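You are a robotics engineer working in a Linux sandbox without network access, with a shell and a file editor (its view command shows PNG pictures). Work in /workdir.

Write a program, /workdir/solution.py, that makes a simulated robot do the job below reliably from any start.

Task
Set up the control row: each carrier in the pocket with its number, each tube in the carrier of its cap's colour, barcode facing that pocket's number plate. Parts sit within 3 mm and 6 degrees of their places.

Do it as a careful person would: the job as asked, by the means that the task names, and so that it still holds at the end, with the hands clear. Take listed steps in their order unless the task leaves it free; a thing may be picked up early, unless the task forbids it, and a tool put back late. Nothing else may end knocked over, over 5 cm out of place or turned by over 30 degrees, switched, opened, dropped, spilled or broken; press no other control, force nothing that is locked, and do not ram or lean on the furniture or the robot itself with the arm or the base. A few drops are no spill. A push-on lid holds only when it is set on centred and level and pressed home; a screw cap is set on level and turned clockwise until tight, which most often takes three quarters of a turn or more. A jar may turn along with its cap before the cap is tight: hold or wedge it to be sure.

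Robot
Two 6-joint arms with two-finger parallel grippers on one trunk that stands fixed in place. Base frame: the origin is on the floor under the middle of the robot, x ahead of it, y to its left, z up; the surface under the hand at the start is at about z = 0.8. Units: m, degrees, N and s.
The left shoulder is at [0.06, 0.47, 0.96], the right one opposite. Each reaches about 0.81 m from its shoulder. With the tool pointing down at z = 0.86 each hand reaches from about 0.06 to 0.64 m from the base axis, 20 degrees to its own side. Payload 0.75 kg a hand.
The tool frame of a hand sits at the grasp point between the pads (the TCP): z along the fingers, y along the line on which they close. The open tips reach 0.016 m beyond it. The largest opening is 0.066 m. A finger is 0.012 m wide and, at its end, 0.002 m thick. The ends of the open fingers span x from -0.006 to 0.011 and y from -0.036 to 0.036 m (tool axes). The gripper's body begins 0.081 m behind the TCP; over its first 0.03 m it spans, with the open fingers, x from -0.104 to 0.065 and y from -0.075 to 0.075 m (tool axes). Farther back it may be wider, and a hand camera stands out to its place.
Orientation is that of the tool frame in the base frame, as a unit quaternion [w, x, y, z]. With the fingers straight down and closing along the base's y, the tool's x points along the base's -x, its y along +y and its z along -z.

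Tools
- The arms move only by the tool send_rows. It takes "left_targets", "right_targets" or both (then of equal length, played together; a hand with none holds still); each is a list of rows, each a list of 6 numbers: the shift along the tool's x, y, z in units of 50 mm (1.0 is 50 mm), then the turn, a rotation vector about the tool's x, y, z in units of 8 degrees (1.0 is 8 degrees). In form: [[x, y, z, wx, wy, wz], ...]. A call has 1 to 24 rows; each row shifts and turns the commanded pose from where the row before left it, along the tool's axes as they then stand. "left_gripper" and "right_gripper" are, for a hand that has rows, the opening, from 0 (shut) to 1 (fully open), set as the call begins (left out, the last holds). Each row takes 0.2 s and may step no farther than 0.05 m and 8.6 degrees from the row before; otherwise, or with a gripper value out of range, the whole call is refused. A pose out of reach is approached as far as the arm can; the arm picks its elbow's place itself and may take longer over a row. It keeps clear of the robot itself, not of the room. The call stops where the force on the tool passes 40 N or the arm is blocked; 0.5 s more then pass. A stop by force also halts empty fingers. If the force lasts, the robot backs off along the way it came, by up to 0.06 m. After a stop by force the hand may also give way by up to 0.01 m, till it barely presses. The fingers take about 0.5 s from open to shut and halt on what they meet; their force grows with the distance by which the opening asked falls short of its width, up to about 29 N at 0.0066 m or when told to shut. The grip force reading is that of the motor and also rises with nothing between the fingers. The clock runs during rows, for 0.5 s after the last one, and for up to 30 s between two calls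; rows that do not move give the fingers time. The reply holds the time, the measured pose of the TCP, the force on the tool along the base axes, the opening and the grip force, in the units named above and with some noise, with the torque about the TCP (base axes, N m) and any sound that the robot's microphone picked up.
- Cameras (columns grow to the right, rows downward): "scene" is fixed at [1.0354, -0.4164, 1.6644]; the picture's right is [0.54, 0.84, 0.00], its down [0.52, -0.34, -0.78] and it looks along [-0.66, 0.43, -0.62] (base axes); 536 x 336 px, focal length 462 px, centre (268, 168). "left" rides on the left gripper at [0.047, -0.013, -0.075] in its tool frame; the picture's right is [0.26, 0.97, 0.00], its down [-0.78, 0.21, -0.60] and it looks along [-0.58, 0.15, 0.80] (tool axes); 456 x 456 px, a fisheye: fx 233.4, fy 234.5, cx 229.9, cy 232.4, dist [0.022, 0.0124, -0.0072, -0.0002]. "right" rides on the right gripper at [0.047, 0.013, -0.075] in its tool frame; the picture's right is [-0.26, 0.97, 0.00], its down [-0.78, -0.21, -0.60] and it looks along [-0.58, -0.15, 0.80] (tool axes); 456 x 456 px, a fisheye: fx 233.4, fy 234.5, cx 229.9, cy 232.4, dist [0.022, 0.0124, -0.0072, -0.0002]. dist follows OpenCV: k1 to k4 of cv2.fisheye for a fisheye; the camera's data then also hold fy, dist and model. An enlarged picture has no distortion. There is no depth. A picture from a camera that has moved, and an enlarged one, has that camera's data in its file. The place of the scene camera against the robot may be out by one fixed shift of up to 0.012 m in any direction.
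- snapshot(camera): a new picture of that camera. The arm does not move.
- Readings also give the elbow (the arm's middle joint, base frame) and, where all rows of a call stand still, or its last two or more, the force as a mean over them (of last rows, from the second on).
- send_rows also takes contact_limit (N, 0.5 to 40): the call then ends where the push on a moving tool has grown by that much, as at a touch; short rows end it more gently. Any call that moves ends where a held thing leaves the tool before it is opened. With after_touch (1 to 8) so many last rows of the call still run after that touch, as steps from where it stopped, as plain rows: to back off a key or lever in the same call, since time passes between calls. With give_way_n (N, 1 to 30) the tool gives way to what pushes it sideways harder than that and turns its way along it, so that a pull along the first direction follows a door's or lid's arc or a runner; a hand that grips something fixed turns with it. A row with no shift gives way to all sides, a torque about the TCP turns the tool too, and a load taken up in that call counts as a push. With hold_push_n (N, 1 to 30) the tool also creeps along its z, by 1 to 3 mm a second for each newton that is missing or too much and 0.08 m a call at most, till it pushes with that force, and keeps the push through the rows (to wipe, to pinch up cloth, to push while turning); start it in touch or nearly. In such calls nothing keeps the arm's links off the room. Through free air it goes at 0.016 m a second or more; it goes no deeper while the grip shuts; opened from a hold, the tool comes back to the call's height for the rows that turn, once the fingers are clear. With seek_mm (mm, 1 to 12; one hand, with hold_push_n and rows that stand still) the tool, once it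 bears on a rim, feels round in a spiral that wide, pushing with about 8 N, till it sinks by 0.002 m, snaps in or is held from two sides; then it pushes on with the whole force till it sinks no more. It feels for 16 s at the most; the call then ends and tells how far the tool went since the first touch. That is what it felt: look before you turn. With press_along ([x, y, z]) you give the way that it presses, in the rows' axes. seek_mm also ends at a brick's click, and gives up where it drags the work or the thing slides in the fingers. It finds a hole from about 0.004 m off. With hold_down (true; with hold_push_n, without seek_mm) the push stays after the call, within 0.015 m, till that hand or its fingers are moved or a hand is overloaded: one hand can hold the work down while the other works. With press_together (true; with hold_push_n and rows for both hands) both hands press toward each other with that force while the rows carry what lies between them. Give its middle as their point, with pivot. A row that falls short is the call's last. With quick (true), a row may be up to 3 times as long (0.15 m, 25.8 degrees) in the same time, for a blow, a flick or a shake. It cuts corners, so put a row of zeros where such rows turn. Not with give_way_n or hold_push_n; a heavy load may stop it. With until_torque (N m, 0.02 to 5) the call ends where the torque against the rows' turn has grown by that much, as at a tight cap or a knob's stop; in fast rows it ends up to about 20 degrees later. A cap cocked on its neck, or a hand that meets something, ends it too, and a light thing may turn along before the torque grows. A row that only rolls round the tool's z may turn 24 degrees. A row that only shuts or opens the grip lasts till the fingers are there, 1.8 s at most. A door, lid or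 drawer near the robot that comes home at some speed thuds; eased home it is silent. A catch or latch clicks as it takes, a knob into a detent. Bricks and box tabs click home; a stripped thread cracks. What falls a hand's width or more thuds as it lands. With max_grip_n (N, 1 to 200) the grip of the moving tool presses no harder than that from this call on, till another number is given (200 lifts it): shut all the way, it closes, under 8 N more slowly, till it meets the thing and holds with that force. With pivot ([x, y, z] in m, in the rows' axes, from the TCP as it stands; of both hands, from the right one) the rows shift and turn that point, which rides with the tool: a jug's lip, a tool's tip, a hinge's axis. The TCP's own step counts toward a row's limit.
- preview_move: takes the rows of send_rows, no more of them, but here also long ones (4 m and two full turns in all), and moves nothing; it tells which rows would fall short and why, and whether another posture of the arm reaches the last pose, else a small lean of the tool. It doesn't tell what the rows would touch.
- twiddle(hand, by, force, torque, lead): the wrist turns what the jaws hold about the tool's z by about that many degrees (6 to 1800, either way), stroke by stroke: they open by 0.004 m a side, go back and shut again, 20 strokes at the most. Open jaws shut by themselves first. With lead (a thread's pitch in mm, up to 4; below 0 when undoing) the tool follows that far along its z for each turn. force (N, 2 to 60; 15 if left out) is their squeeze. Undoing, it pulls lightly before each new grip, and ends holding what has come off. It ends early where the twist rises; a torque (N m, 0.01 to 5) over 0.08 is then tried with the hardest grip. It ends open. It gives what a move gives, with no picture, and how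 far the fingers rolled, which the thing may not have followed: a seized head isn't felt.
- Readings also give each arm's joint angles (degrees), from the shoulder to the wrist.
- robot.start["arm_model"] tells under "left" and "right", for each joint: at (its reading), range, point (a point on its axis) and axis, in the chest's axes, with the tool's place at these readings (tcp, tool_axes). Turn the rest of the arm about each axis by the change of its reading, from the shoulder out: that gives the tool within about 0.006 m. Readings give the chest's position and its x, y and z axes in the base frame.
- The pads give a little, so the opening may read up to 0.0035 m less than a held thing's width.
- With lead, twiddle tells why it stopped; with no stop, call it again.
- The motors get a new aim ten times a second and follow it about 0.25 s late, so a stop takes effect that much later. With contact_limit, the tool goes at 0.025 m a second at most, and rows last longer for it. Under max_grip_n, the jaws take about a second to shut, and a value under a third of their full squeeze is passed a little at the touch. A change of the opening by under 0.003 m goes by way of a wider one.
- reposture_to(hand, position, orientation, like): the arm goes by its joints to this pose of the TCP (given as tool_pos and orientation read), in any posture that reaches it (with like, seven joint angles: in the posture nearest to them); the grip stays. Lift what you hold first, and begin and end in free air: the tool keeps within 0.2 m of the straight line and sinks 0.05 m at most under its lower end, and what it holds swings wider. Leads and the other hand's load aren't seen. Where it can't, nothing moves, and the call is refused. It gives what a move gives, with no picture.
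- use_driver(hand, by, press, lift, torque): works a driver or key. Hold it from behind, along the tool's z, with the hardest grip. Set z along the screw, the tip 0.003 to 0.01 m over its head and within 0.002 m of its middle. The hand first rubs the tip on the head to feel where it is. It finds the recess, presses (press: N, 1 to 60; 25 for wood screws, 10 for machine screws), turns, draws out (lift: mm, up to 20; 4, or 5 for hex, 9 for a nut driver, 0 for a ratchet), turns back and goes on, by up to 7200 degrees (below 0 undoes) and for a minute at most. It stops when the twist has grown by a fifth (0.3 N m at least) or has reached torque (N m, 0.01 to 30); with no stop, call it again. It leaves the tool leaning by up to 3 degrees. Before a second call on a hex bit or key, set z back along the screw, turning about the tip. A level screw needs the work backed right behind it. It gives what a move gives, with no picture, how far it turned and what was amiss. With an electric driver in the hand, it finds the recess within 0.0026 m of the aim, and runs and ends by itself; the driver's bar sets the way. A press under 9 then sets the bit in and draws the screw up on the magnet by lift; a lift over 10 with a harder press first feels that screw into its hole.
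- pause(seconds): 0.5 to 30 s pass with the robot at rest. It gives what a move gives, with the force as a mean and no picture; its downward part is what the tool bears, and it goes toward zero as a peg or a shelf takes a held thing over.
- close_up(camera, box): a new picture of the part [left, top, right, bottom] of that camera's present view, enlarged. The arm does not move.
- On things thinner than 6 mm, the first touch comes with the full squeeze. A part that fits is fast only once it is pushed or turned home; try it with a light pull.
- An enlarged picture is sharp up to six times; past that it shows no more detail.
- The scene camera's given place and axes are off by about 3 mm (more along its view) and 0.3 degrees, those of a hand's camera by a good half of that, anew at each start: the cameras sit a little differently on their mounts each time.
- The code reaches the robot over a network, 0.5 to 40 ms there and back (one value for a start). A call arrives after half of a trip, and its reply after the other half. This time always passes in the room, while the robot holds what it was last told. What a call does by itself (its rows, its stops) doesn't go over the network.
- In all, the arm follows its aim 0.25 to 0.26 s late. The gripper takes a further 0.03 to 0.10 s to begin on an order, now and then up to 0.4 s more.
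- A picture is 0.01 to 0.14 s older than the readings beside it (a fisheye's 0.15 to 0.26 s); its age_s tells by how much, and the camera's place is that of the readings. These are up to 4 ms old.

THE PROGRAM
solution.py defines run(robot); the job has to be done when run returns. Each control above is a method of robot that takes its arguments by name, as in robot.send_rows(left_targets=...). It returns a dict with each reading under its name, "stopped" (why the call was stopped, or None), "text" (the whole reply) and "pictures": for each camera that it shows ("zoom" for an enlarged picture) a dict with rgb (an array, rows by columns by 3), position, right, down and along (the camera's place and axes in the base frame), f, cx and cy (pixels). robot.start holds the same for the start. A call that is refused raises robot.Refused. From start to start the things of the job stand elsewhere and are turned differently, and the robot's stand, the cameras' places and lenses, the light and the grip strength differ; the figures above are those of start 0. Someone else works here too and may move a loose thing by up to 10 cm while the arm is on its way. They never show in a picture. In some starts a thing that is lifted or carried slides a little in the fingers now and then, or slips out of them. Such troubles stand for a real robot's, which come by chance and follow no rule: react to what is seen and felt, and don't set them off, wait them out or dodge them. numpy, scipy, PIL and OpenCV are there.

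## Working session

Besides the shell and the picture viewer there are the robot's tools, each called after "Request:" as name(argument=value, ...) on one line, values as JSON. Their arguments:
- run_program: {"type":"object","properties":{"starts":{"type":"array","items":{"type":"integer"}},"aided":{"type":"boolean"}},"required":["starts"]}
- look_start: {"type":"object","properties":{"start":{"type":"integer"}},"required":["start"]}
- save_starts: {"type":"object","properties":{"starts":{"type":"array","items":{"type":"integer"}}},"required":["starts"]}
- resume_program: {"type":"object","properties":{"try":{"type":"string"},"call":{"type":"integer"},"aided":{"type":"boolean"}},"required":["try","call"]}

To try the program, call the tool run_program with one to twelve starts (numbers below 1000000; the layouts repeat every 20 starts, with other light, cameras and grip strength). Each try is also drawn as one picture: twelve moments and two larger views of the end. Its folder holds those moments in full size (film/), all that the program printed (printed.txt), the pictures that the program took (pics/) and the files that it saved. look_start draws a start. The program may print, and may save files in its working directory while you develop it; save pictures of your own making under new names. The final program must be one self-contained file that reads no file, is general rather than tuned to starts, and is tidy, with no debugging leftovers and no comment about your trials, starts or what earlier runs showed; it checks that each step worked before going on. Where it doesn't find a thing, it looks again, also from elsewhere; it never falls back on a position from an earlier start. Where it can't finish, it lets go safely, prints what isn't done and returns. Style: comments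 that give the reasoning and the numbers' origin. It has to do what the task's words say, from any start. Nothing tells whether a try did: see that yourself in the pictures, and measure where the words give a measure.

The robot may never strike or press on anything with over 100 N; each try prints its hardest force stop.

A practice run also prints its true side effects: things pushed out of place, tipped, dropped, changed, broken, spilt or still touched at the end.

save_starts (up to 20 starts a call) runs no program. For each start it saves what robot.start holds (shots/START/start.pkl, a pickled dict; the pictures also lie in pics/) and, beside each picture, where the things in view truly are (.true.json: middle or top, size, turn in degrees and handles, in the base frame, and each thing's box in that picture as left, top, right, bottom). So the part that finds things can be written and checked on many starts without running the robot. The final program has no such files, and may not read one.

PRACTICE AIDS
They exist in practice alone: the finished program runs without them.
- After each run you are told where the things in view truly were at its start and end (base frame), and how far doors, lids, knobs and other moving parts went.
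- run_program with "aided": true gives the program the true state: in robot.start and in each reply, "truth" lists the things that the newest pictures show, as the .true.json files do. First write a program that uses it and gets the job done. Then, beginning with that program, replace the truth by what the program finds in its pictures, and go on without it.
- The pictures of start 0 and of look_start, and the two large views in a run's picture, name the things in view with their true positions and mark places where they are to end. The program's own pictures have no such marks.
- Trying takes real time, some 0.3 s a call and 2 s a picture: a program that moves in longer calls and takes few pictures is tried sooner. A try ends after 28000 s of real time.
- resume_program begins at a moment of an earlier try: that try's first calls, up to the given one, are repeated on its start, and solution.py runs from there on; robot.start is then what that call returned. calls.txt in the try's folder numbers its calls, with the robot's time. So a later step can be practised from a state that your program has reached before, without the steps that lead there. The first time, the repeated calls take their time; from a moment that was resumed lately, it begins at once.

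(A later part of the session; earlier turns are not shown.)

```bash
cd /workdir && cat src/d_find.py src/d_label.py src/e_arm.py
```

```text
# ---------------------------------------------------------------- finding things

def plan_view(view, height, area, pitch):
    """The picture redrawn on a level plane as if from above, and that plane's points. Unseen ones are black."""
    xs, ys = np.meshgrid(np.arange(*area[0], pitch), np.arange(*area[1], pitch), indexing="ij")
    grid = np.dstack([xs, ys, np.full(xs.shape, height)])
    pixels = view.project(grid)
    return view.sample(pixels) * view.inside(pixels)[..., None], grid


def ring_mean(image, inner, outer, pitch, sector=None):
    """The mean over a ring round each point, or over one of the ring's eight sectors."""
    steps = np.arange(-int(outer / pitch), int(outer / pitch) + 1) * pitch
    x, y = np.meshgrid(steps, steps)
    kernel = (np.hypot(x, y) >= inner) & (np.hypot(x, y) <= outer)
    if sector is not None:
        kernel &= abs(wrap(bearing([x, y]) - 45 * sector)) <= 22.5
    return cv2.filter2D(image, -1, (kernel / kernel.sum()).astype(np.float32))


def tint(rgb, colour):
    """How much of that colour there is, whatever the brightness."""
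    return (rgb @ np.float32(MIXES[colour])) / (rgb.max(-1) + 25)


def colour_name(ratios):
    """The colour of some pixels, given as ratios to white; None if it is not plain."""
    red, green, blue = np.log(ratios).T
    hues = (red - green) + 1j * (blue - green)
    hue = hues[np.argsort(-abs(hues))[:len(hues) // 2]].mean()       # digits and blur only make it paler
    if abs(hue - 0.08j) < 0.28:         # the grey is a little blue
        return "grey"
    name = min(HUES, key=lambda colour: abs(wrap(np.angle(hue, deg=True) - HUES[colour])))
    return name if abs(hue) > 0.45 else None


def best_layout(marks, grid, yaws):
    """The level pose at which some marks, each a score map and a place in that pose, add up to the most."""
    pitch, best, layout = grid[1, 0, 0] - grid[0, 0, 0], -np.inf, None
    for yaw in yaws:
        shifts = [np.round(turn([0, 0, yaw])[:2, :2] @ place / pitch).astype(int) for _, place in marks]
        score = sum(np.roll(image, -shift, (0, 1)) for (image, _), shift in zip(marks, shifts))
        if score.max() > best:
            best, layout = score.max(), pose(turn([0, 0, yaw]), grid.reshape(-1, 3)[score.argmax()] * [1, 1, 0])
    return layout


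def find_row(view, doubt, pockets):
    """Find the five black rings with their coloured plates.

    The view comes in the frame of the table under the robot, and is left in the row's frame. Returns
    the change from the one to the other, or None if the row does not show.
    """
    pitch = 2.0
    rgb, grid = plan_view(view, 7.0, [(200, 800), (-400, 400)], pitch)
    light = np.log(rgb.mean(2) + 15)
    ring = np.clip(ring_mean(light, 0, 14, pitch) - ring_mean(light, 19, 26, pitch), 0, 0.7)
    marks = [(ring, POCKETS[colour]) for colour in COLOURS]
    marks += [(2.5 * np.clip(ring_mean(tint(rgb, colour), 0, 16, pitch), 0, 0.3), np.add(POCKETS[colour], [PLATE_X, 0]))
              for colour in COLOURS[:4]]
    change = np.linalg.inv(best_layout(marks, grid, range(-60, 61, 2)))      # the plates are on the robot's side
    view.shift(change)
    both, arm = np.kron(np.eye(2), change[:3, :3]), lever(view.anchor[:3, 3])
    doubt = both @ doubt @ both.T + arm @ np.diag([3, 3, 0, 0, 0, 1.5]) ** 2 @ arm.T      # the search's own steps
    before = view.frame
    rough_align(view, pockets, doubt)
    refine(view, pockets, doubt, {})
    note("row", np.array([p.support for p in pockets]))  #D
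    if sum(pocket.support > 0.45 for pocket in pockets) < 3:
        return None
    return pose(turn(UP * gap(before, view.frame)[5])) @ change


def wall_colours(view, part, radius, heights, others):
    """The picture's colours on the side of a part that faces the camera."""
    facing = bearing(apply(np.linalg.inv(part.frame), view.eye))
    angles, levels = np.meshgrid(np.radians(facing + np.linspace(-60, 60, 25)), heights)
    points = apply(part.frame, np.dstack([radius * np.cos(angles), radius * np.sin(angles), levels]).reshape(-1, 3))
    pixels = view.project(points)
    return view.sample(pixels)[view.inside(pixels) & ~view.hidden(points, [p for p in others if p is not part])]


def band_colour(view, carrier, others):
    """A carrier's colour, told against its own white; None where too little of the band shows."""
    sight = view.eye - carrier.foot - 35 * carrier.axis
    distance = np.linalg.norm(sight)
    slant = (np.linalg.norm(np.cross(sight, carrier.axis)) - 16.3) / distance
    band = wall_colours(view, carrier, 16.3, np.linspace(32, 39, 4), others)
    white = wall_colours(view, carrier, 16.3, np.linspace(18, 25, 4), others)
    if 15 * slant * view.focal[0] / distance < 4.5 or min(len(band), len(white)) < 50:      # the band's height in pixels
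        return None
    return colour_name((band + 8) / (np.percentile(white, 70, axis=0) + 8))


def fits(view, part, others, least):
    """Slide a newly found part to where its edges are, and tell whether that share of them is there."""
    refine(view, [part], FIXED, {part: (4, 0.01, 0.01)}, others=others, radii=(6, 3, 1.5))
    return part.count >= 24 and part.support >= least


def spot_carriers(view, known):
    """Carriers on the table, other than the known parts: from above each is a white ring round a dark hole."""
    pitch = 1.5
    rgb, grid = plan_view(view, 45.7, WORK_AREA, pitch)
    light = np.log(rgb[..., 1] + 15)
    sectors = np.sort([ring_mean(light, 10.5, 15, pitch, sector) for sector in range(8)], 0)
    score = sectors[2] - ring_mean(light, 0, 7, pitch)       # two sectors may be hidden
    tops = (score == cv2.dilate(score, np.ones((11, 11)))) & (score > 0.35)
    found = []
    for top in grid[tops][np.argsort(-score[tops])[:10]]:
        carrier = Carrier(None, pose(position=top * [1, 1, 0]))
        near = [part for part in [*known, *found] if np.hypot(*(part.foot - top)[:2]) < 22]
        if not near and fits(view, carrier, known, 0.76):       # clutter reaches 0.68
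            carrier.colour = band_colour(view, carrier, known)
            found.append(carrier)
    return found


def spot_tube(view, place, others):
    """The tube that stands in a cup of the rack at this place, if one shows."""
    tube = Tube(None, pose(turn(180 * UP), (*place[:2], RACK_FLOOR)))
    cap = apply(tube.frame, list(itertools.product((-3, 0, 3), (-3, 0, 3), (76, 78))))
    tube.colour = colour_name(view.sample(view.project(cap)) + 8)
    return tube if tube.colour in HUES and fits(view, tube, others, 0.7) else None


def spot_rack(view, others):
    """The tubes in the rack, found as coloured caps in a line; none if fewer than three are plain."""
    pitch = 1.5
    rgb, grid = plan_view(view, RACK_FLOOR + 72.5, WORK_AREA, pitch)        # the caps' middles
    spots = [cv2.GaussianBlur(image, (0, 0), 4.5 / pitch) - np.maximum(ring_mean(image, 14, 20, pitch), 0)
             for image in (tint(rgb, colour) for colour in HUES)]
    caps = np.sqrt(np.clip(np.max(spots, 0), 0, 1))
    rack = best_layout([(caps, (0, y)) for y in CUPS], grid, range(-90, 90, 2))
    tubes = [tube for y in CUPS if (tube := spot_tube(view, apply(rack, [0, y, 0]), others))]
    return tubes if len({tube.colour for tube in tubes}) == len(tubes) >= 3 else []



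def find_print(view, tube, others):
    """Where the label's middle is, as an angle round the tube, and whether its print shows at all.

    Along the tube, the bars change the brightness by about 0.8 (as a logarithm) within 0.75 mm, the text by
    half of that, and paper, glass and liquid by nearly nothing. That pattern is slid round the tube.
    """
    offsets = np.arange(-64.0, 65.0, 2.0)
    angles = bearing(apply(np.linalg.inv(tube.frame), view.eye)) + offsets
    around, heights = np.meshgrid(np.radians(angles), np.arange(Label.LOW + 4, Label.HIGH - 4, 0.25))
    points = apply(tube.frame, np.dstack([Label.RADIUS * np.cos(around), Label.RADIUS * np.sin(around), heights]).reshape(-1, 3))
    pixels = view.project(points)
    shows = (view.inside(pixels) & ~view.hidden(points, [tube, *others], np.zeros(len(points)))).reshape(around.shape)
    light = np.log(view.sample(pixels)[:, :2].mean(1) + 10).reshape(around.shape)
    pairs = shows[3:] & shows[:-3]
    stripes = (abs(light[3:] - light[:-3]) * pairs).sum(0) / np.maximum(pairs.sum(0), 1)
    weights = pairs.mean(0) * np.cos(np.radians(offsets))
    turns = angles[0] + np.arange(360.0)
    along = wrap(angles - turns[:, None])
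    pattern = sum(level * np.clip(np.minimum(along - low, high - along) / 5 + 0.5, 0, 1)
                  for level, (low, high) in ((1.0, Label.BARS), (0.5, Label.TEXT)))
    depth = np.clip((pattern * stripes) @ weights / (pattern ** 2 @ weights + 1e-9), 0.4, 1.0)      # blur lowers it
    misfit = (stripes - 0.04 - depth[:, None] * pattern) ** 2 @ weights
    blank = (stripes - 0.04) ** 2 @ weights
    # Above the liquid, the print also shows from behind. So it takes a fair view of the whole to tell.
    if weights.sum() < 28 or unit(view.eye - tube.foot - 45 * tube.axis) @ tube.axis > 0.96:
        return None, False
    if misfit.min() > min(0.45 * blank, blank - 0.4):
        return wrap(angles.mean() + 180), False
    return wrap(turns[misfit.argmin()]), True

# ---------------------------------------------------------------- an arm

class Arm:
    """One arm: its kinematics, what the pictures tell about its errors, and moves that allow for friction.

    The errors are the state of a Kalman filter: six joint offsets, which explain all but 0.5 mm and
    0.12 degrees, the base's place against the row, and a rest that fades as the hand travels.
    """
    JOINT_DOUBT = np.array([1.2, 1.0, 1.0, 3.0, 2.0, 3.0])
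    BASE_DOUBT = np.array([11.0, 11.0, 3.0, 0.1, 0.1, 0.5])    # the scene camera's place may be out by 12 mm
    LOCAL_DOUBT = np.array([0.8, 0.8, 0.8, 0.18, 0.18, 0.18])
    # A joint rests this far short of its aim after a move up and after a move down its scale. The shoulder's
    # figure holds the arm's weight. They change with posture, so each move corrects them.
    LAG = np.array([[0.17, -0.1, -0.1, 0.2, 0.12, 0.1], [-0.17, -1.6, -0.75, -0.2, -0.2, -0.1]])
    JUMP = np.array([0.08, 0.15, 0.15, 0.1, 0.1, 0.1])         # scatter of a joint that breaks loose
    SUBSETS = np.array(list(itertools.product((False, True), repeat=6)))
    STRAIGHT = 606.0        # shoulder to wrist, by two links of about the same length
    REACH = 596.0
    HAND = 200.0            # wrist to TCP

    def __init__(self, robot, side):
        self.robot, self.side = robot, side
        model = robot.start["arm_model"][side]
        chest = given_pose(robot.start["chest axes"], robot.start["chest position"])
        self.used = [j for j, (low, high) in enumerate(model["range"]) if low < high]
        self.range = np.array(model["range"])[self.used].T
        self.points = apply(chest, 1000 * np.array(model["point"]))[self.used]
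        self.axes = unit(np.array(model["axis"])[self.used] @ chest[:3, :3].T)
        self.zero = self.joints = np.array(model["at"])[self.used]
        self.zero_pose = chest @ given_pose(model["tool_axes"], model["tcp"])
        self.base = pose(position=(0, 0, -TABLE))
        self.errors = np.zeros(18)
        self.cover = np.diag(np.r_[self.JOINT_DOUBT, self.BASE_DOUBT, self.LOCAL_DOUBT] ** 2)
        self.lag = self.LAG.copy()
        self.held = self.hold = None        # the part in the hand, and its pose in the tool frame
        self.read(robot.start)
        self.aim = self.joints.copy()
        # The camera's pose in the tool frame: as the robot has it, and as the fingers in its pictures have it.
        self.given_mount = np.linalg.inv(self.reading) @ View(robot.start["pictures"][side]).frame
        self.mount, self.mount_shifts = self.given_mount, []

    def forward(self, joints):
        """The TCP's pose in the base frame, and its change per degree of each joint."""
        frame, points, axes = np.eye(4), [], []
        for point, axis, rotation in zip(self.points, self.axes, turn(self.axes * (joints - self.zero)[:, None])):
            points.append(apply(frame, point))
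            axes.append(frame[:3, :3] @ axis)
            frame = frame @ pose(rotation, point - rotation @ point)
        frame = frame @ self.zero_pose
        return frame, np.c_[np.radians(np.cross(axes, frame[:3, 3] - np.array(points))), axes].T

    def predict(self, joints):
        """The same in the row's frame, with the errors as far as they are known."""
        frame, jacobian = self.forward(joints + self.errors[:6])
        base = motion(self.errors[6:12], np.zeros(3)) @ self.base
        return moved(base @ frame, self.errors[12:]), np.kron(np.eye(2), base[:3, :3]) @ jacobian

    @staticmethod
    def solve(model, target, joints):
        """The joint angles, near those given, at which the model gives the target; None out of reach."""
        for _ in range(40):
            frame, jacobian = model(joints)
            step = np.linalg.lstsq(jacobian, gap(frame, target), rcond=None)[0]
            joints = joints + step * min(1.0, 12.0 / (abs(step).max() + 1e-9))
            if abs(step).max() < 0.05:
                return joints
        return None

    @property
    def tool(self):
        return self.predict(self.joints)[0]

    @property
    def shoulder(self):
        return apply(motion(self.errors[6:12], np.zeros(3)) @ self.base, self.points[1])

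    def strain(self, tools):
        """For an array of TCP poses: the wrist's distance from the shoulder, and the least turn that a joint has left."""
        wrist = tools[..., :3, 3] - self.HAND * tools[..., :3, 2] - self.shoulder
        stretch = np.linalg.norm(wrist, axis=-1)
        climb, bend = np.arcsin(wrist[..., 2] / stretch), np.arccos(np.minimum(stretch / self.STRAIGHT, 1))
        forearm = unit(wrist * [1, 1, 0]) * np.cos(climb - bend)[..., None] + UP * np.sin(climb - bend)[..., None]
        pitch = angle_between(forearm, tools[..., :3, 2])
        roll = angle_between(np.cross(forearm, tools[..., :3, 2]), tools[..., :3, 1])
        shoulder = 78.7 - np.degrees(climb + bend)      # at its zero, the upper arm leans forward by 11.3 degrees
        _, most_shoulder, _, _, most_pitch, most_roll = self.range[1]
        # A nearly straight wrist counts as an end, since its two rolls would whirl round there.
        return stretch, np.min([most_shoulder - shoulder + 6, most_pitch - pitch, pitch - 15, most_roll - roll], 0)

    def path(self, start, target, pace):
        """Poses on the straight way, eased in and out. The hand turns round the front, as its roll ends behind."""
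        def heading(tool):
            outward = bearing(tool[:3, 3] - self.shoulder)
            return outward + wrap(heading_of(tool) - outward)

        swing, shift = heading(target) - heading(start), target[:3, 3] - start[:3, 3]
        rest = turn_of(turn(-swing * UP) @ target[:3, :3] @ start[:3, :3].T)
        count = int(1.3 * max(np.linalg.norm(shift), 4 * np.hypot(swing, np.linalg.norm(rest))) / pace) + 1
        shares = np.arange(1, count + 1) / count
        shares -= 0.3 * np.sin(2 * np.pi * shares) / (2 * np.pi)
        return shares, [pose(turn(share * swing * UP) @ turn(share * rest) @ start[:3, :3], start[:3, 3] + share * shift)
                        for share in shares]

    def sensitivity(self):
        frame, jacobian = self.predict(self.joints)
        return np.hstack([jacobian, lever(frame[:3, 3]), np.eye(6)])

    def doubt(self):
        """Covariance of the TCP's pose."""
        sensitivity = self.sensitivity()
        return sensitivity @ self.cover @ sensitivity.T

    def learn(self, seen, seen_cover):
        """Take over a pose that was fitted to a picture with doubt() as its prior."""
        before = self.doubt()
        gain = self.cover @ self.sensitivity().T @ np.linalg.inv(before)
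        for _ in range(2):
            self.errors = self.errors + gain @ gap(self.tool, seen)
        self.cover = self.cover - gain @ (before - seen_cover) @ gain.T
        self.carry_along()

    def carry_along(self):
        if self.held is not None:
            self.held.frame = self.tool @ self.hold

    def read(self, reply):
        side = self.side
        w, x, y, z = reply[side + "_orientation"]
        self.opening = 1000 * reply[side + "_grip_width"]
        self.force = np.array(reply[side + "_force"])
        self.update(pose(Rotation.from_quat([x, y, z, w]).as_matrix(), 1000 * np.array(reply[side + "_tool_pos"])),
                    np.array(reply[side + "_joint angles"])[self.used])

    def update(self, reading, coarse):
        """Take in a reading of the TCP, which is finer than those of the joints."""
        self.reading = reading
        joints = self.solve(self.forward, reading, coarse)
        joints = coarse if joints is None else joints
        keep = min(0.95, np.exp(-np.linalg.norm(joints - self.joints) / 20))
        fade = np.r_[np.ones(12), np.full(6, keep)]
        self.errors = self.errors * fade
        self.cover = self.cover * np.outer(fade, fade) + np.diag((1 - fade ** 2) * np.r_[np.zeros(12), self.LOCAL_DOUBT ** 2])
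        self.joints = joints
        self.carry_along()

    def view(self):
        """A new picture from the hand, placed by what is known so far."""
        view = View(self.robot.snapshot(camera=self.side)["pictures"][self.side], opening=self.opening)
        self.update(view.frame @ np.linalg.inv(self.given_mount), self.joints)
        if self.held is None and len(self.mount_shifts) < 3:
            view.frame = self.given_mount
            fingers = Fingers(np.eye(4), self.opening)
            refine(view, [fingers], FIXED, {fingers: (3, 3, 3, 0.01)}, radii=(12, 8, 4, 2, 1.5))
            note("fingers", self.side, fingers.foot, fingers.support)  #D
            if fingers.support > 0.7:
                self.mount_shifts.append(-fingers.foot)
                self.mount = pose(position=np.median(self.mount_shifts, 0)) @ self.given_mount
        view.tool, view.frame = self.tool, self.tool @ self.mount
        return view

    def send(self, aims, **options):
        """Command these joint angles one after the other, as rows of the tool."""
        rows, at = [], self.forward(self.aim)[0]
        for aim in aims:
            step = gap(at, self.forward(aim)[0])
            count = int(max(np.linalg.norm(step[:3]) / 48, np.linalg.norm(step[3:]) / 8.3)) + 1     # a row's limits
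            for _ in range(count):
                rows.append([*(step[:3] @ at[:3, :3] / count / 50), *(step[3:] @ at[:3, :3] / count / 8)])
                at = moved(at, step / count)
        for first in range(0, len(rows), 24):
            chunk = np.array(rows[first:first + 24]).tolist()
            reply = self.robot.send_rows(**{self.side + "_targets": chunk}, **options)
            self.read(reply)
            if reply["stopped"]:
                self.aim = self.joints.copy()       # a stop leaves the command where the arm is
                raise Trouble(f"the {self.side} arm was stopped: {reply['stopped']}")
        self.aim = aims[-1]
        if abs(self.aim - self.joints).max() > 8:
            # Rows count from the command, so no more of them can be sent till it is known again.
            self.reposture(raised(self.reading, 20), self.joints)
            raise Trouble(f"the {self.side} arm did not follow")

    def choose(self, change, point):
        """The least set of joints that makes this change at the point, and how far each is to go.

        A joint that sticks cannot be moved by a hair, and the first three have long levers. So small
        errors are left to the wrist, at the price of a little lean.
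        """
        frame, jacobian = self.predict(self.joints + change)
        effect = np.array([1, 1, 0.7, 0.7, 0.7, 0.7])[:, None] * (lever(frame[:3, :3] @ point) @ jacobian)
        wanted, scatter = effect @ change, ((effect * self.JUMP) ** 2).sum(0)
        steps = [np.linalg.lstsq(effect * subset, wanted, rcond=None)[0] * subset for subset in self.SUBSETS]
        return min(steps, key=lambda step: ((wanted - effect @ step) ** 2).sum() + scatter @ (step != 0))

    def go(self, target, point=GRIP, pace=28.0, free=True):
        """Move the TCP straight to the target, pace mm a row. In touch (not free) the lags aren't corrected."""
        shares, tools = self.path(self.tool, target, pace)
        route = [self.joints]
        for tool in tools:
            route.append(self.solve(self.predict, tool, route[-1]))
            if route[-1] is None or (route[-1] < self.range[0] + 2).any() or (route[-1] > self.range[1] - 2).any():
                raise Trouble(f"the {self.side} arm does not reach there")
        end = self.joints + self.choose(route[-1] - self.joints, point)
        whole = gap(self.tool, target)  #D
        at, aim, aims, ways = self.joints, self.aim, [], np.full(6, -1)
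        for joints in route[1:] + shares[:, None] * (end - route[-1]):
            moves = abs(joints - at) > 0.03
            ways = np.where(moves, joints < at, ways)
            at = np.where(moves, joints, at)
            aim = np.where(moves, at + self.lag[ways, range(6)], aim)
            aims.append(aim)
        self.send(aims + [aim])         # a still row, as a picture shows the hand a quarter second ago
        if free:
            # Most of a miss is sag, which is the same both ways; the shoulder's friction grows with it, too.
            share = np.where(ways == [[0], [1]], 1.0, [1, 0.4, 0.8, 1, 1, 1]) * (ways >= 0)
            self.lag = self.LAG + np.clip(self.lag - self.LAG + 0.5 * share * (end - self.joints), -1.5, 1.5)
        note("go", self.side, "by", whole, "miss", self.miss(target, point), "dq", end - self.joints, "lag", self.aim - self.joints, "F", self.force)  #D

    def miss(self, target, point=GRIP):
        """What is left to go for this point of the tool frame, and what is left to turn."""
        tool = self.tool
        return np.r_[apply(target, point) - apply(tool, point), gap(tool, target)[3:]]

    def settle(self, target, point=GRIP, within=1.0, tries=6):
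        """Go to the target and correct until the point is there; tells whether it got there."""
        for _ in range(tries):
            miss = self.miss(target, point)
            if max(np.hypot(*miss[:2]), abs(miss[2]) / 2, np.linalg.norm(miss[3:]) / 2) < within:
                return True
            self.go(target, point)
        return False

    def set_jaws(self, opening):
        self.send([self.aim] * 3, **{self.side + "_gripper": float(np.clip(opening / FULL_OPENING, 0, 1))})

    def rest_pose(self, base=None):
        """Up and out to the arm's own side, clear of the other arm and of the scene camera's view."""
        return (self.base if base is None else base) @ pose(tool_axes(0, 0), (280, np.sign(self.points[1, 1]) * 430, 1060))

    def reposture(self, target, near):
        """Go to a pose in the base frame by the joints, which also tells exactly where the command stands."""
        self.aim = self.solve(self.forward, target, near)
        like = np.zeros(7)
        like[self.used] = self.aim
        x, y, z, w = Rotation.from_matrix(target[:3, :3]).as_quat().tolist()
        self.read(self.robot.reposture_to(hand=self.side, position=(target[:3, 3] / 1000).tolist(), orientation=[w, x, y, z],
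                                          like=like.tolist()))

    def park(self):
        self.reposture(self.rest_pose(np.eye(4)), self.zero)
```

```bash
cd /workdir && cat src/f_station.py src/g_plan.py
```

```text
# ---------------------------------------------------------------- what is on the table

class Station:
    """The parts on the table as far as they have been seen, kept up to date by every picture."""

    # How far a part may have gone sideways and up, and how far it may have leant, since the last picture.
    RESTING = (1.5, 0.1, 0.1)
    IN_POCKET = (0.4, 0.1, 0.1)
    IN_HAND = (1.5, 2.0, 3.0)
    LET_GO = (2.5, 3.5, 4.0)

    def __init__(self, robot):
        self.robot = robot
        self.pockets = [Pocket(colour, pose(position=(*POCKETS[colour], 0))) for colour in COLOURS]
        self.cups, self.loose = [], []
        self.base = self.scene = None       # the base's and the scene camera's poses

    def get(self, kind, colour):
        return next((part for part in self.pockets + self.loose if type(part) is kind and part.colour == colour), None)

    def forget(self, part):
        self.loose = [other for other in self.loose if other is not part]

    def missing(self):
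        wanted = [(Carrier, colour) for colour in COLOURS] + [(Tube, colour) for colour in HUES]
        return [kind(colour, None) for kind, colour in wanted if not self.get(kind, colour)]

    def locate(self, view, doubt):
        """Find the row in a view that is given in the base frame."""
        view.shift(pose(position=(0, 0, -TABLE)))
        change = find_row(view, doubt, self.pockets)
        if change is not None:
            self.base = change @ pose(position=(0, 0, -TABLE))
        return change is not None

    def watch(self, area=None):
        """Search the scene camera's picture, or its close-up of an area. Arms and posts may hide things in it."""
        view = View(self.robot.snapshot(camera="scene")["pictures"]["scene"])
        if self.scene is None:
            if not self.locate(view, np.diag([8, 8, 8, 0.3, 0.3, 0.3]) ** 2):
                return
            self.scene = view.frame
        view.frame = self.scene
        if area is not None:
            view = view.enlarged(self.robot, "scene", np.array(list(itertools.product(*area, (0, 90))))) or view
        refine(view, self.pockets + self.loose, np.diag([0.5, 0.5, 0.5, 0.03, 0.03, 0.03]) ** 2, {}, others=self.cups)
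        self.search(view)

    def look(self, arm, unsure=None):
        """Fit a picture from the hand. It corrects the arm, the part in the hand and the others that show.

        unsure is a part that has just been let go. A part that should show and does not is forgotten.
        """
        view, held = arm.view(), arm.held
        parts = self.pockets + self.loose
        before = {part: part.frame for part in parts}
        prior, doubt = view.tool, arm.doubt()
        slack = {part: self.IN_POCKET if isinstance(part.seat, Pocket) else self.RESTING for part in self.loose}
        special = held or unsure
        steady = [part for part in parts if part is not special]
        rough_align(view, steady, doubt, self.cups + [special] * bool(special))
        if held:
            held.frame = view.tool @ arm.hold
        if special:
            slack[special] = self.IN_HAND if held else self.LET_GO
            rough_place(view, special, self.LET_GO, steady)
        cover = refine(view, parts, doubt, slack, held, self.cups, prior=prior)
        # While the arm is little known, a few edges could be the wrong ones.
        least = max(20 if np.trace(doubt[:3, :3]) < 3 ** 2 else 60, 0.4 * sum(part.count for part in steady))
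        sound = sum(part.count for part in steady if part.support > 0.5) >= least
        note("look", arm.side, "SOUND" if sound else "UNSOUND", gap(prior, view.tool), " ".join(f"{str(p)[:3]}{type(p).__name__[0]}{p.count}:{p.support:.2f}" for p in parts if p.count > 20))  #D
        keep("look", (len(self.robot.log) - 1, view.frame, view.tool, view.opening, [(type(p).__name__, p.colour, p.frame) for p in parts]))  #D
        for part in parts:
            if part.support < 0.5 or part.count < 18:
                part.frame = before[part]
        if held and held.frame is not before[held]:
            arm.hold = np.linalg.inv(view.tool) @ held.frame
        if sound:
            arm.learn(view.tool, cover)
            for part in self.loose[:]:
                if part is not special and part.count >= 30 and part.support < 0.3:
                    note("forget", part)  #D
                    self.loose.remove(part)
        self.search(view)
        return view

    def inspect(self, arm, view, tube, slack):
        """Fit a tube and its label in a close-up of a fitted view. Tells whether the tube showed."""
        corners = apply(tube.frame, list(itertools.product((-11, 11), (-11, 11), (24, 82))))
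        view = view.enlarged(self.robot, arm.side, corners)
        if view is None:
            return False
        others = [part for part in self.cups + self.loose if part is not tube]
        keep_zoom(view, tube, others, arm.held is tube)  #D
        fitted = Tube(tube.colour, tube.frame)
        refine(view, [fitted], FIXED, {fitted: slack}, others=others, radii=(16, 8, 4, 2))
        angle, shows = find_print(view, fitted, others)
        if shows:
            fitted = Label(tube.colour, fitted.frame @ pose(turn(UP * angle)))
            refine(view, [fitted], FIXED, {fitted: (*slack[:2], max(slack[2], 1.5), 6)}, others=others)
        facing = abs(bearing(apply(np.linalg.inv(fitted.frame), view.eye)))
        note("inspect", tube, angle, shows, fitted.count, fitted.support, gap(tube.frame, fitted.frame), "facing", facing)  #D
        if fitted.count < 12 or fitted.support < 0.5:
            return False
        if shows and facing < 75:       # seen more flatly, text can pass for bars
            tube.frame, tube.read = fitted.frame, True
        else:
            change = 0 if angle is None or tube.read else angle
            tube.frame = fitted.frame @ pose(turn(UP * (change - angle if shows else change)))
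        if arm.held is tube:
            arm.hold = np.linalg.inv(view.tool) @ tube.frame
            arm.carry_along()
        return True

    def search(self, view):
        """Add the parts that are new in a fitted view, or that someone has moved."""
        shown = [part for part in self.loose if part.support > 0.5]
        for part in shown:
            if part.colour is None:
                part.colour = band_colour(view, part, shown)
                self.add(part)
        found = spot_carriers(view, self.pockets + shown)
        if any(isinstance(part, Tube) for part in self.missing()):
            free = [cup for cup in self.cups if not any(part.seat is cup for part in self.loose)]
            found += [tube for cup in free if (tube := spot_tube(view, cup.foot, shown))]
            found += spot_rack(view, self.pockets) if len(self.cups) < len(CUPS) else []
        for part in found:
            if not any(np.linalg.norm(part.foot - other.foot) < 15 for other in self.loose):
                self.add(part)

    def add(self, part):
        """Take in a part, unless one of its kind and colour shows elsewhere."""
        note("add", part, part.foot, part.support)  #D
        twins = [other for other in self.loose if other is not part and part.colour and str(other) == str(part)]
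        if any(twin.support > 0.5 for twin in twins):
            part.colour = None
            return
        self.loose = [other for other in self.loose if other is not part and other not in twins] + [part]
        if isinstance(part, Tube):
            part.seat = next((cup for cup in self.cups if np.hypot(*(cup.foot - part.foot)[:2]) < 15), None) or Cup(part.foot)
            self.cups += [part.seat] * (part.seat not in self.cups)

    def obstacles(self, *but):
        """Everything in the way but these parts."""
        pillars = [(*(part.foot + part.axis * part.HEIGHT)[:2], part.WIDTH / 2, part.foot[2] + part.HEIGHT * part.axis[2])
                   for part in self.pockets + self.cups + self.loose if part not in but]
        deck = apply(self.base, list(itertools.product(DECK[:2], DECK[2:4], DECK[4:])))
        boxes = [*FURNITURE, (deck[:, 0].min(), deck[:, 0].max(), deck[:, 1].min(), deck[:, 1].max(), deck[0, 2])]
        return Obstacles(np.array(pillars), np.array(boxes + [(-900, 900, -900, 900, POCKET_FLOOR)]))


class Obstacles:
    """Pillars (x, y, radius, top) and boxes (from and to x, from and to y, top). None of them overhangs."""

    def __init__(self, pillars, boxes):
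        self.pillars, self.boxes = pillars, boxes
        self.tops = np.r_[pillars[:, 3], boxes[:, 4]]

    def beside(self, points):
        x, y, (px, py, radius, _), (x0, x1, y0, y1, _) = points[:, :1], points[:, 1:2], self.pillars.T, self.boxes.T
        return np.c_[np.hypot(x - px, y - py) - radius, np.maximum(np.maximum(x0 - x, x - x1), np.maximum(y0 - y, y - y1))]

    def clearance(self, points):
        return np.maximum(self.beside(points), points[:, 2:] - self.tops).min()

    def rise(self, points, margin):
        """How far the points have to be raised to be clear by margin."""
        return np.where(self.beside(points) < margin, self.tops + margin - points[:, 2:], -np.inf).max()


# ---------------------------------------------------------------- choosing how to take and set down a part

TILTS = np.array([0, 8, 16, 24, 30, 36, 42, 48])
HEADINGS = np.arange(-180, 180, 5)
TRAVEL_MARGIN = 14.0    # a long move may end 5 mm off, and bow by as much


class Transfer:
    """A way to move a part: the arm, the tool's tilt, and its headings when it takes and when it sets down."""

    def __init__(self, cost, arm, part, seat, place, tilt, first, second):
        self.cost, self.arm, self.part, self.seat, self.place = cost, arm, part, seat, place
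        self.tilt, self.first, self.second = tilt, first, second


def grip_pose(point, heading, tilt):
    axes = tool_axes(heading, tilt)
    return pose(axes, point - axes @ GRIP)


GRIPS = np.array([[grip_pose(np.zeros(3), heading, tilt) for heading in HEADINGS] for tilt in TILTS])


def open_width(part):
    return part.WIDTH + 13      # a move ends up to 3 mm off, and the pictures may be out by as much


def pose_costs(arm, point, part, obstacles):
    """What speaks against gripping the part at this point, for each tilt and heading; infinite if it can't be done."""
    tools = GRIPS.copy()
    tools[..., :3, 3] += point
    higher = tools.copy()
    higher[..., 2, 3] += 70         # on the way in and out
    stretch, spare = np.stack([arm.strain(tools), arm.strain(higher)], 1)
    stretch, spare = stretch.max(0), spare.min(0)
    hand, room = hand_points(open_width(part), arm.mount[:3, 3]), np.zeros(stretch.shape)
    possible = (stretch < arm.REACH) & (spare > 9)
    room[possible] = [obstacles.clearance(apply(tool, hand)) for tool in tools[possible]]
    sideways = wrap(HEADINGS - bearing(point - arm.shoulder))
    # A nearly straight arm moves coarsely, and a tilt lets the camera see the part's side.
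    costs = (((TILTS[:, None] - part.BEST_TILT) / 20) ** 2 + (sideways / 80) ** 2
             + (np.maximum(stretch - 555, 0) / 28) ** 2 + (np.maximum(13 - room, 0) / 5) ** 2)
    return np.where(room > 3.5, costs, np.inf)


def plan_transfer(station, arms, part, seat, place=None, swivel=None):
    """The best way to bring a part into a seat or to a place on the table, turned by swivel if that is given."""
    place = seat.foot + seat.FLOOR * UP if seat else place
    obstacles, best = station.obstacles(part), None
    for arm in arms:
        first = pose_costs(arm, part.grip_point, part, obstacles)
        if np.isinf(first).all():
            continue
        second = pose_costs(arm, place + part.GRIP_HEIGHT * UP, part, obstacles)
        costs = first[:, :, None] + second[:, None, :]
        change = wrap(HEADINGS - HEADINGS[:, None])
        if swivel is None:
            costs += (change / 150) ** 2
        else:
            # What is left of the turn takes another transfer. The barcode should face the camera on the way in.
            left = abs(wrap(change - swivel))
            costs += np.where(left <= 2.5, 0, 12 + left / 8) + (HEADINGS / 50) ** 4
        i, j, k = np.unravel_index(costs.argmin(), costs.shape)
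        if costs[i, j, k] < (best.cost if best else np.inf):
            best = Transfer(costs[i, j, k], arm, part, seat, place, TILTS[i], HEADINGS[j], HEADINGS[k])
    return best


def free_places(station, part):
    """Places on the bare table in front of the row, the roomiest first."""
    places = np.array(list(itertools.product(range(-185, -84, 20), range(-240, 221, 20), [0.0])))
    others = [other.foot[:2] for other in station.cups + station.loose if other is not part]
    room = np.linalg.norm(places[:, None, :2] - np.array(others), axis=2).min(1)
    return places[room > 58][np.argsort(-np.minimum(room, 90)[room > 58], kind="stable")]


def plan_relay(station, arms, carrier, seat):
    """For a carrier that no one arm can bring all the way: the first leg, to where the other arm can take it."""
    shoulders = np.array([arm.shoulder for arm in arms])
    places = sorted(free_places(station, carrier), key=lambda place: np.linalg.norm(shoulders - place, axis=1).max())
    best = None
    for place in places[:4]:
        first = plan_transfer(station, arms, carrier, None, place)
        frame, carrier.frame = carrier.frame, pose(position=place)
        second = plan_transfer(station, arms, carrier, seat) if first else None
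        carrier.frame = frame
        if second and np.hypot(*(place - carrier.foot)[:2]) > 25:
            first.cost += second.cost + 5
            best = first if best is None or first.cost < best.cost else best
    return best
```

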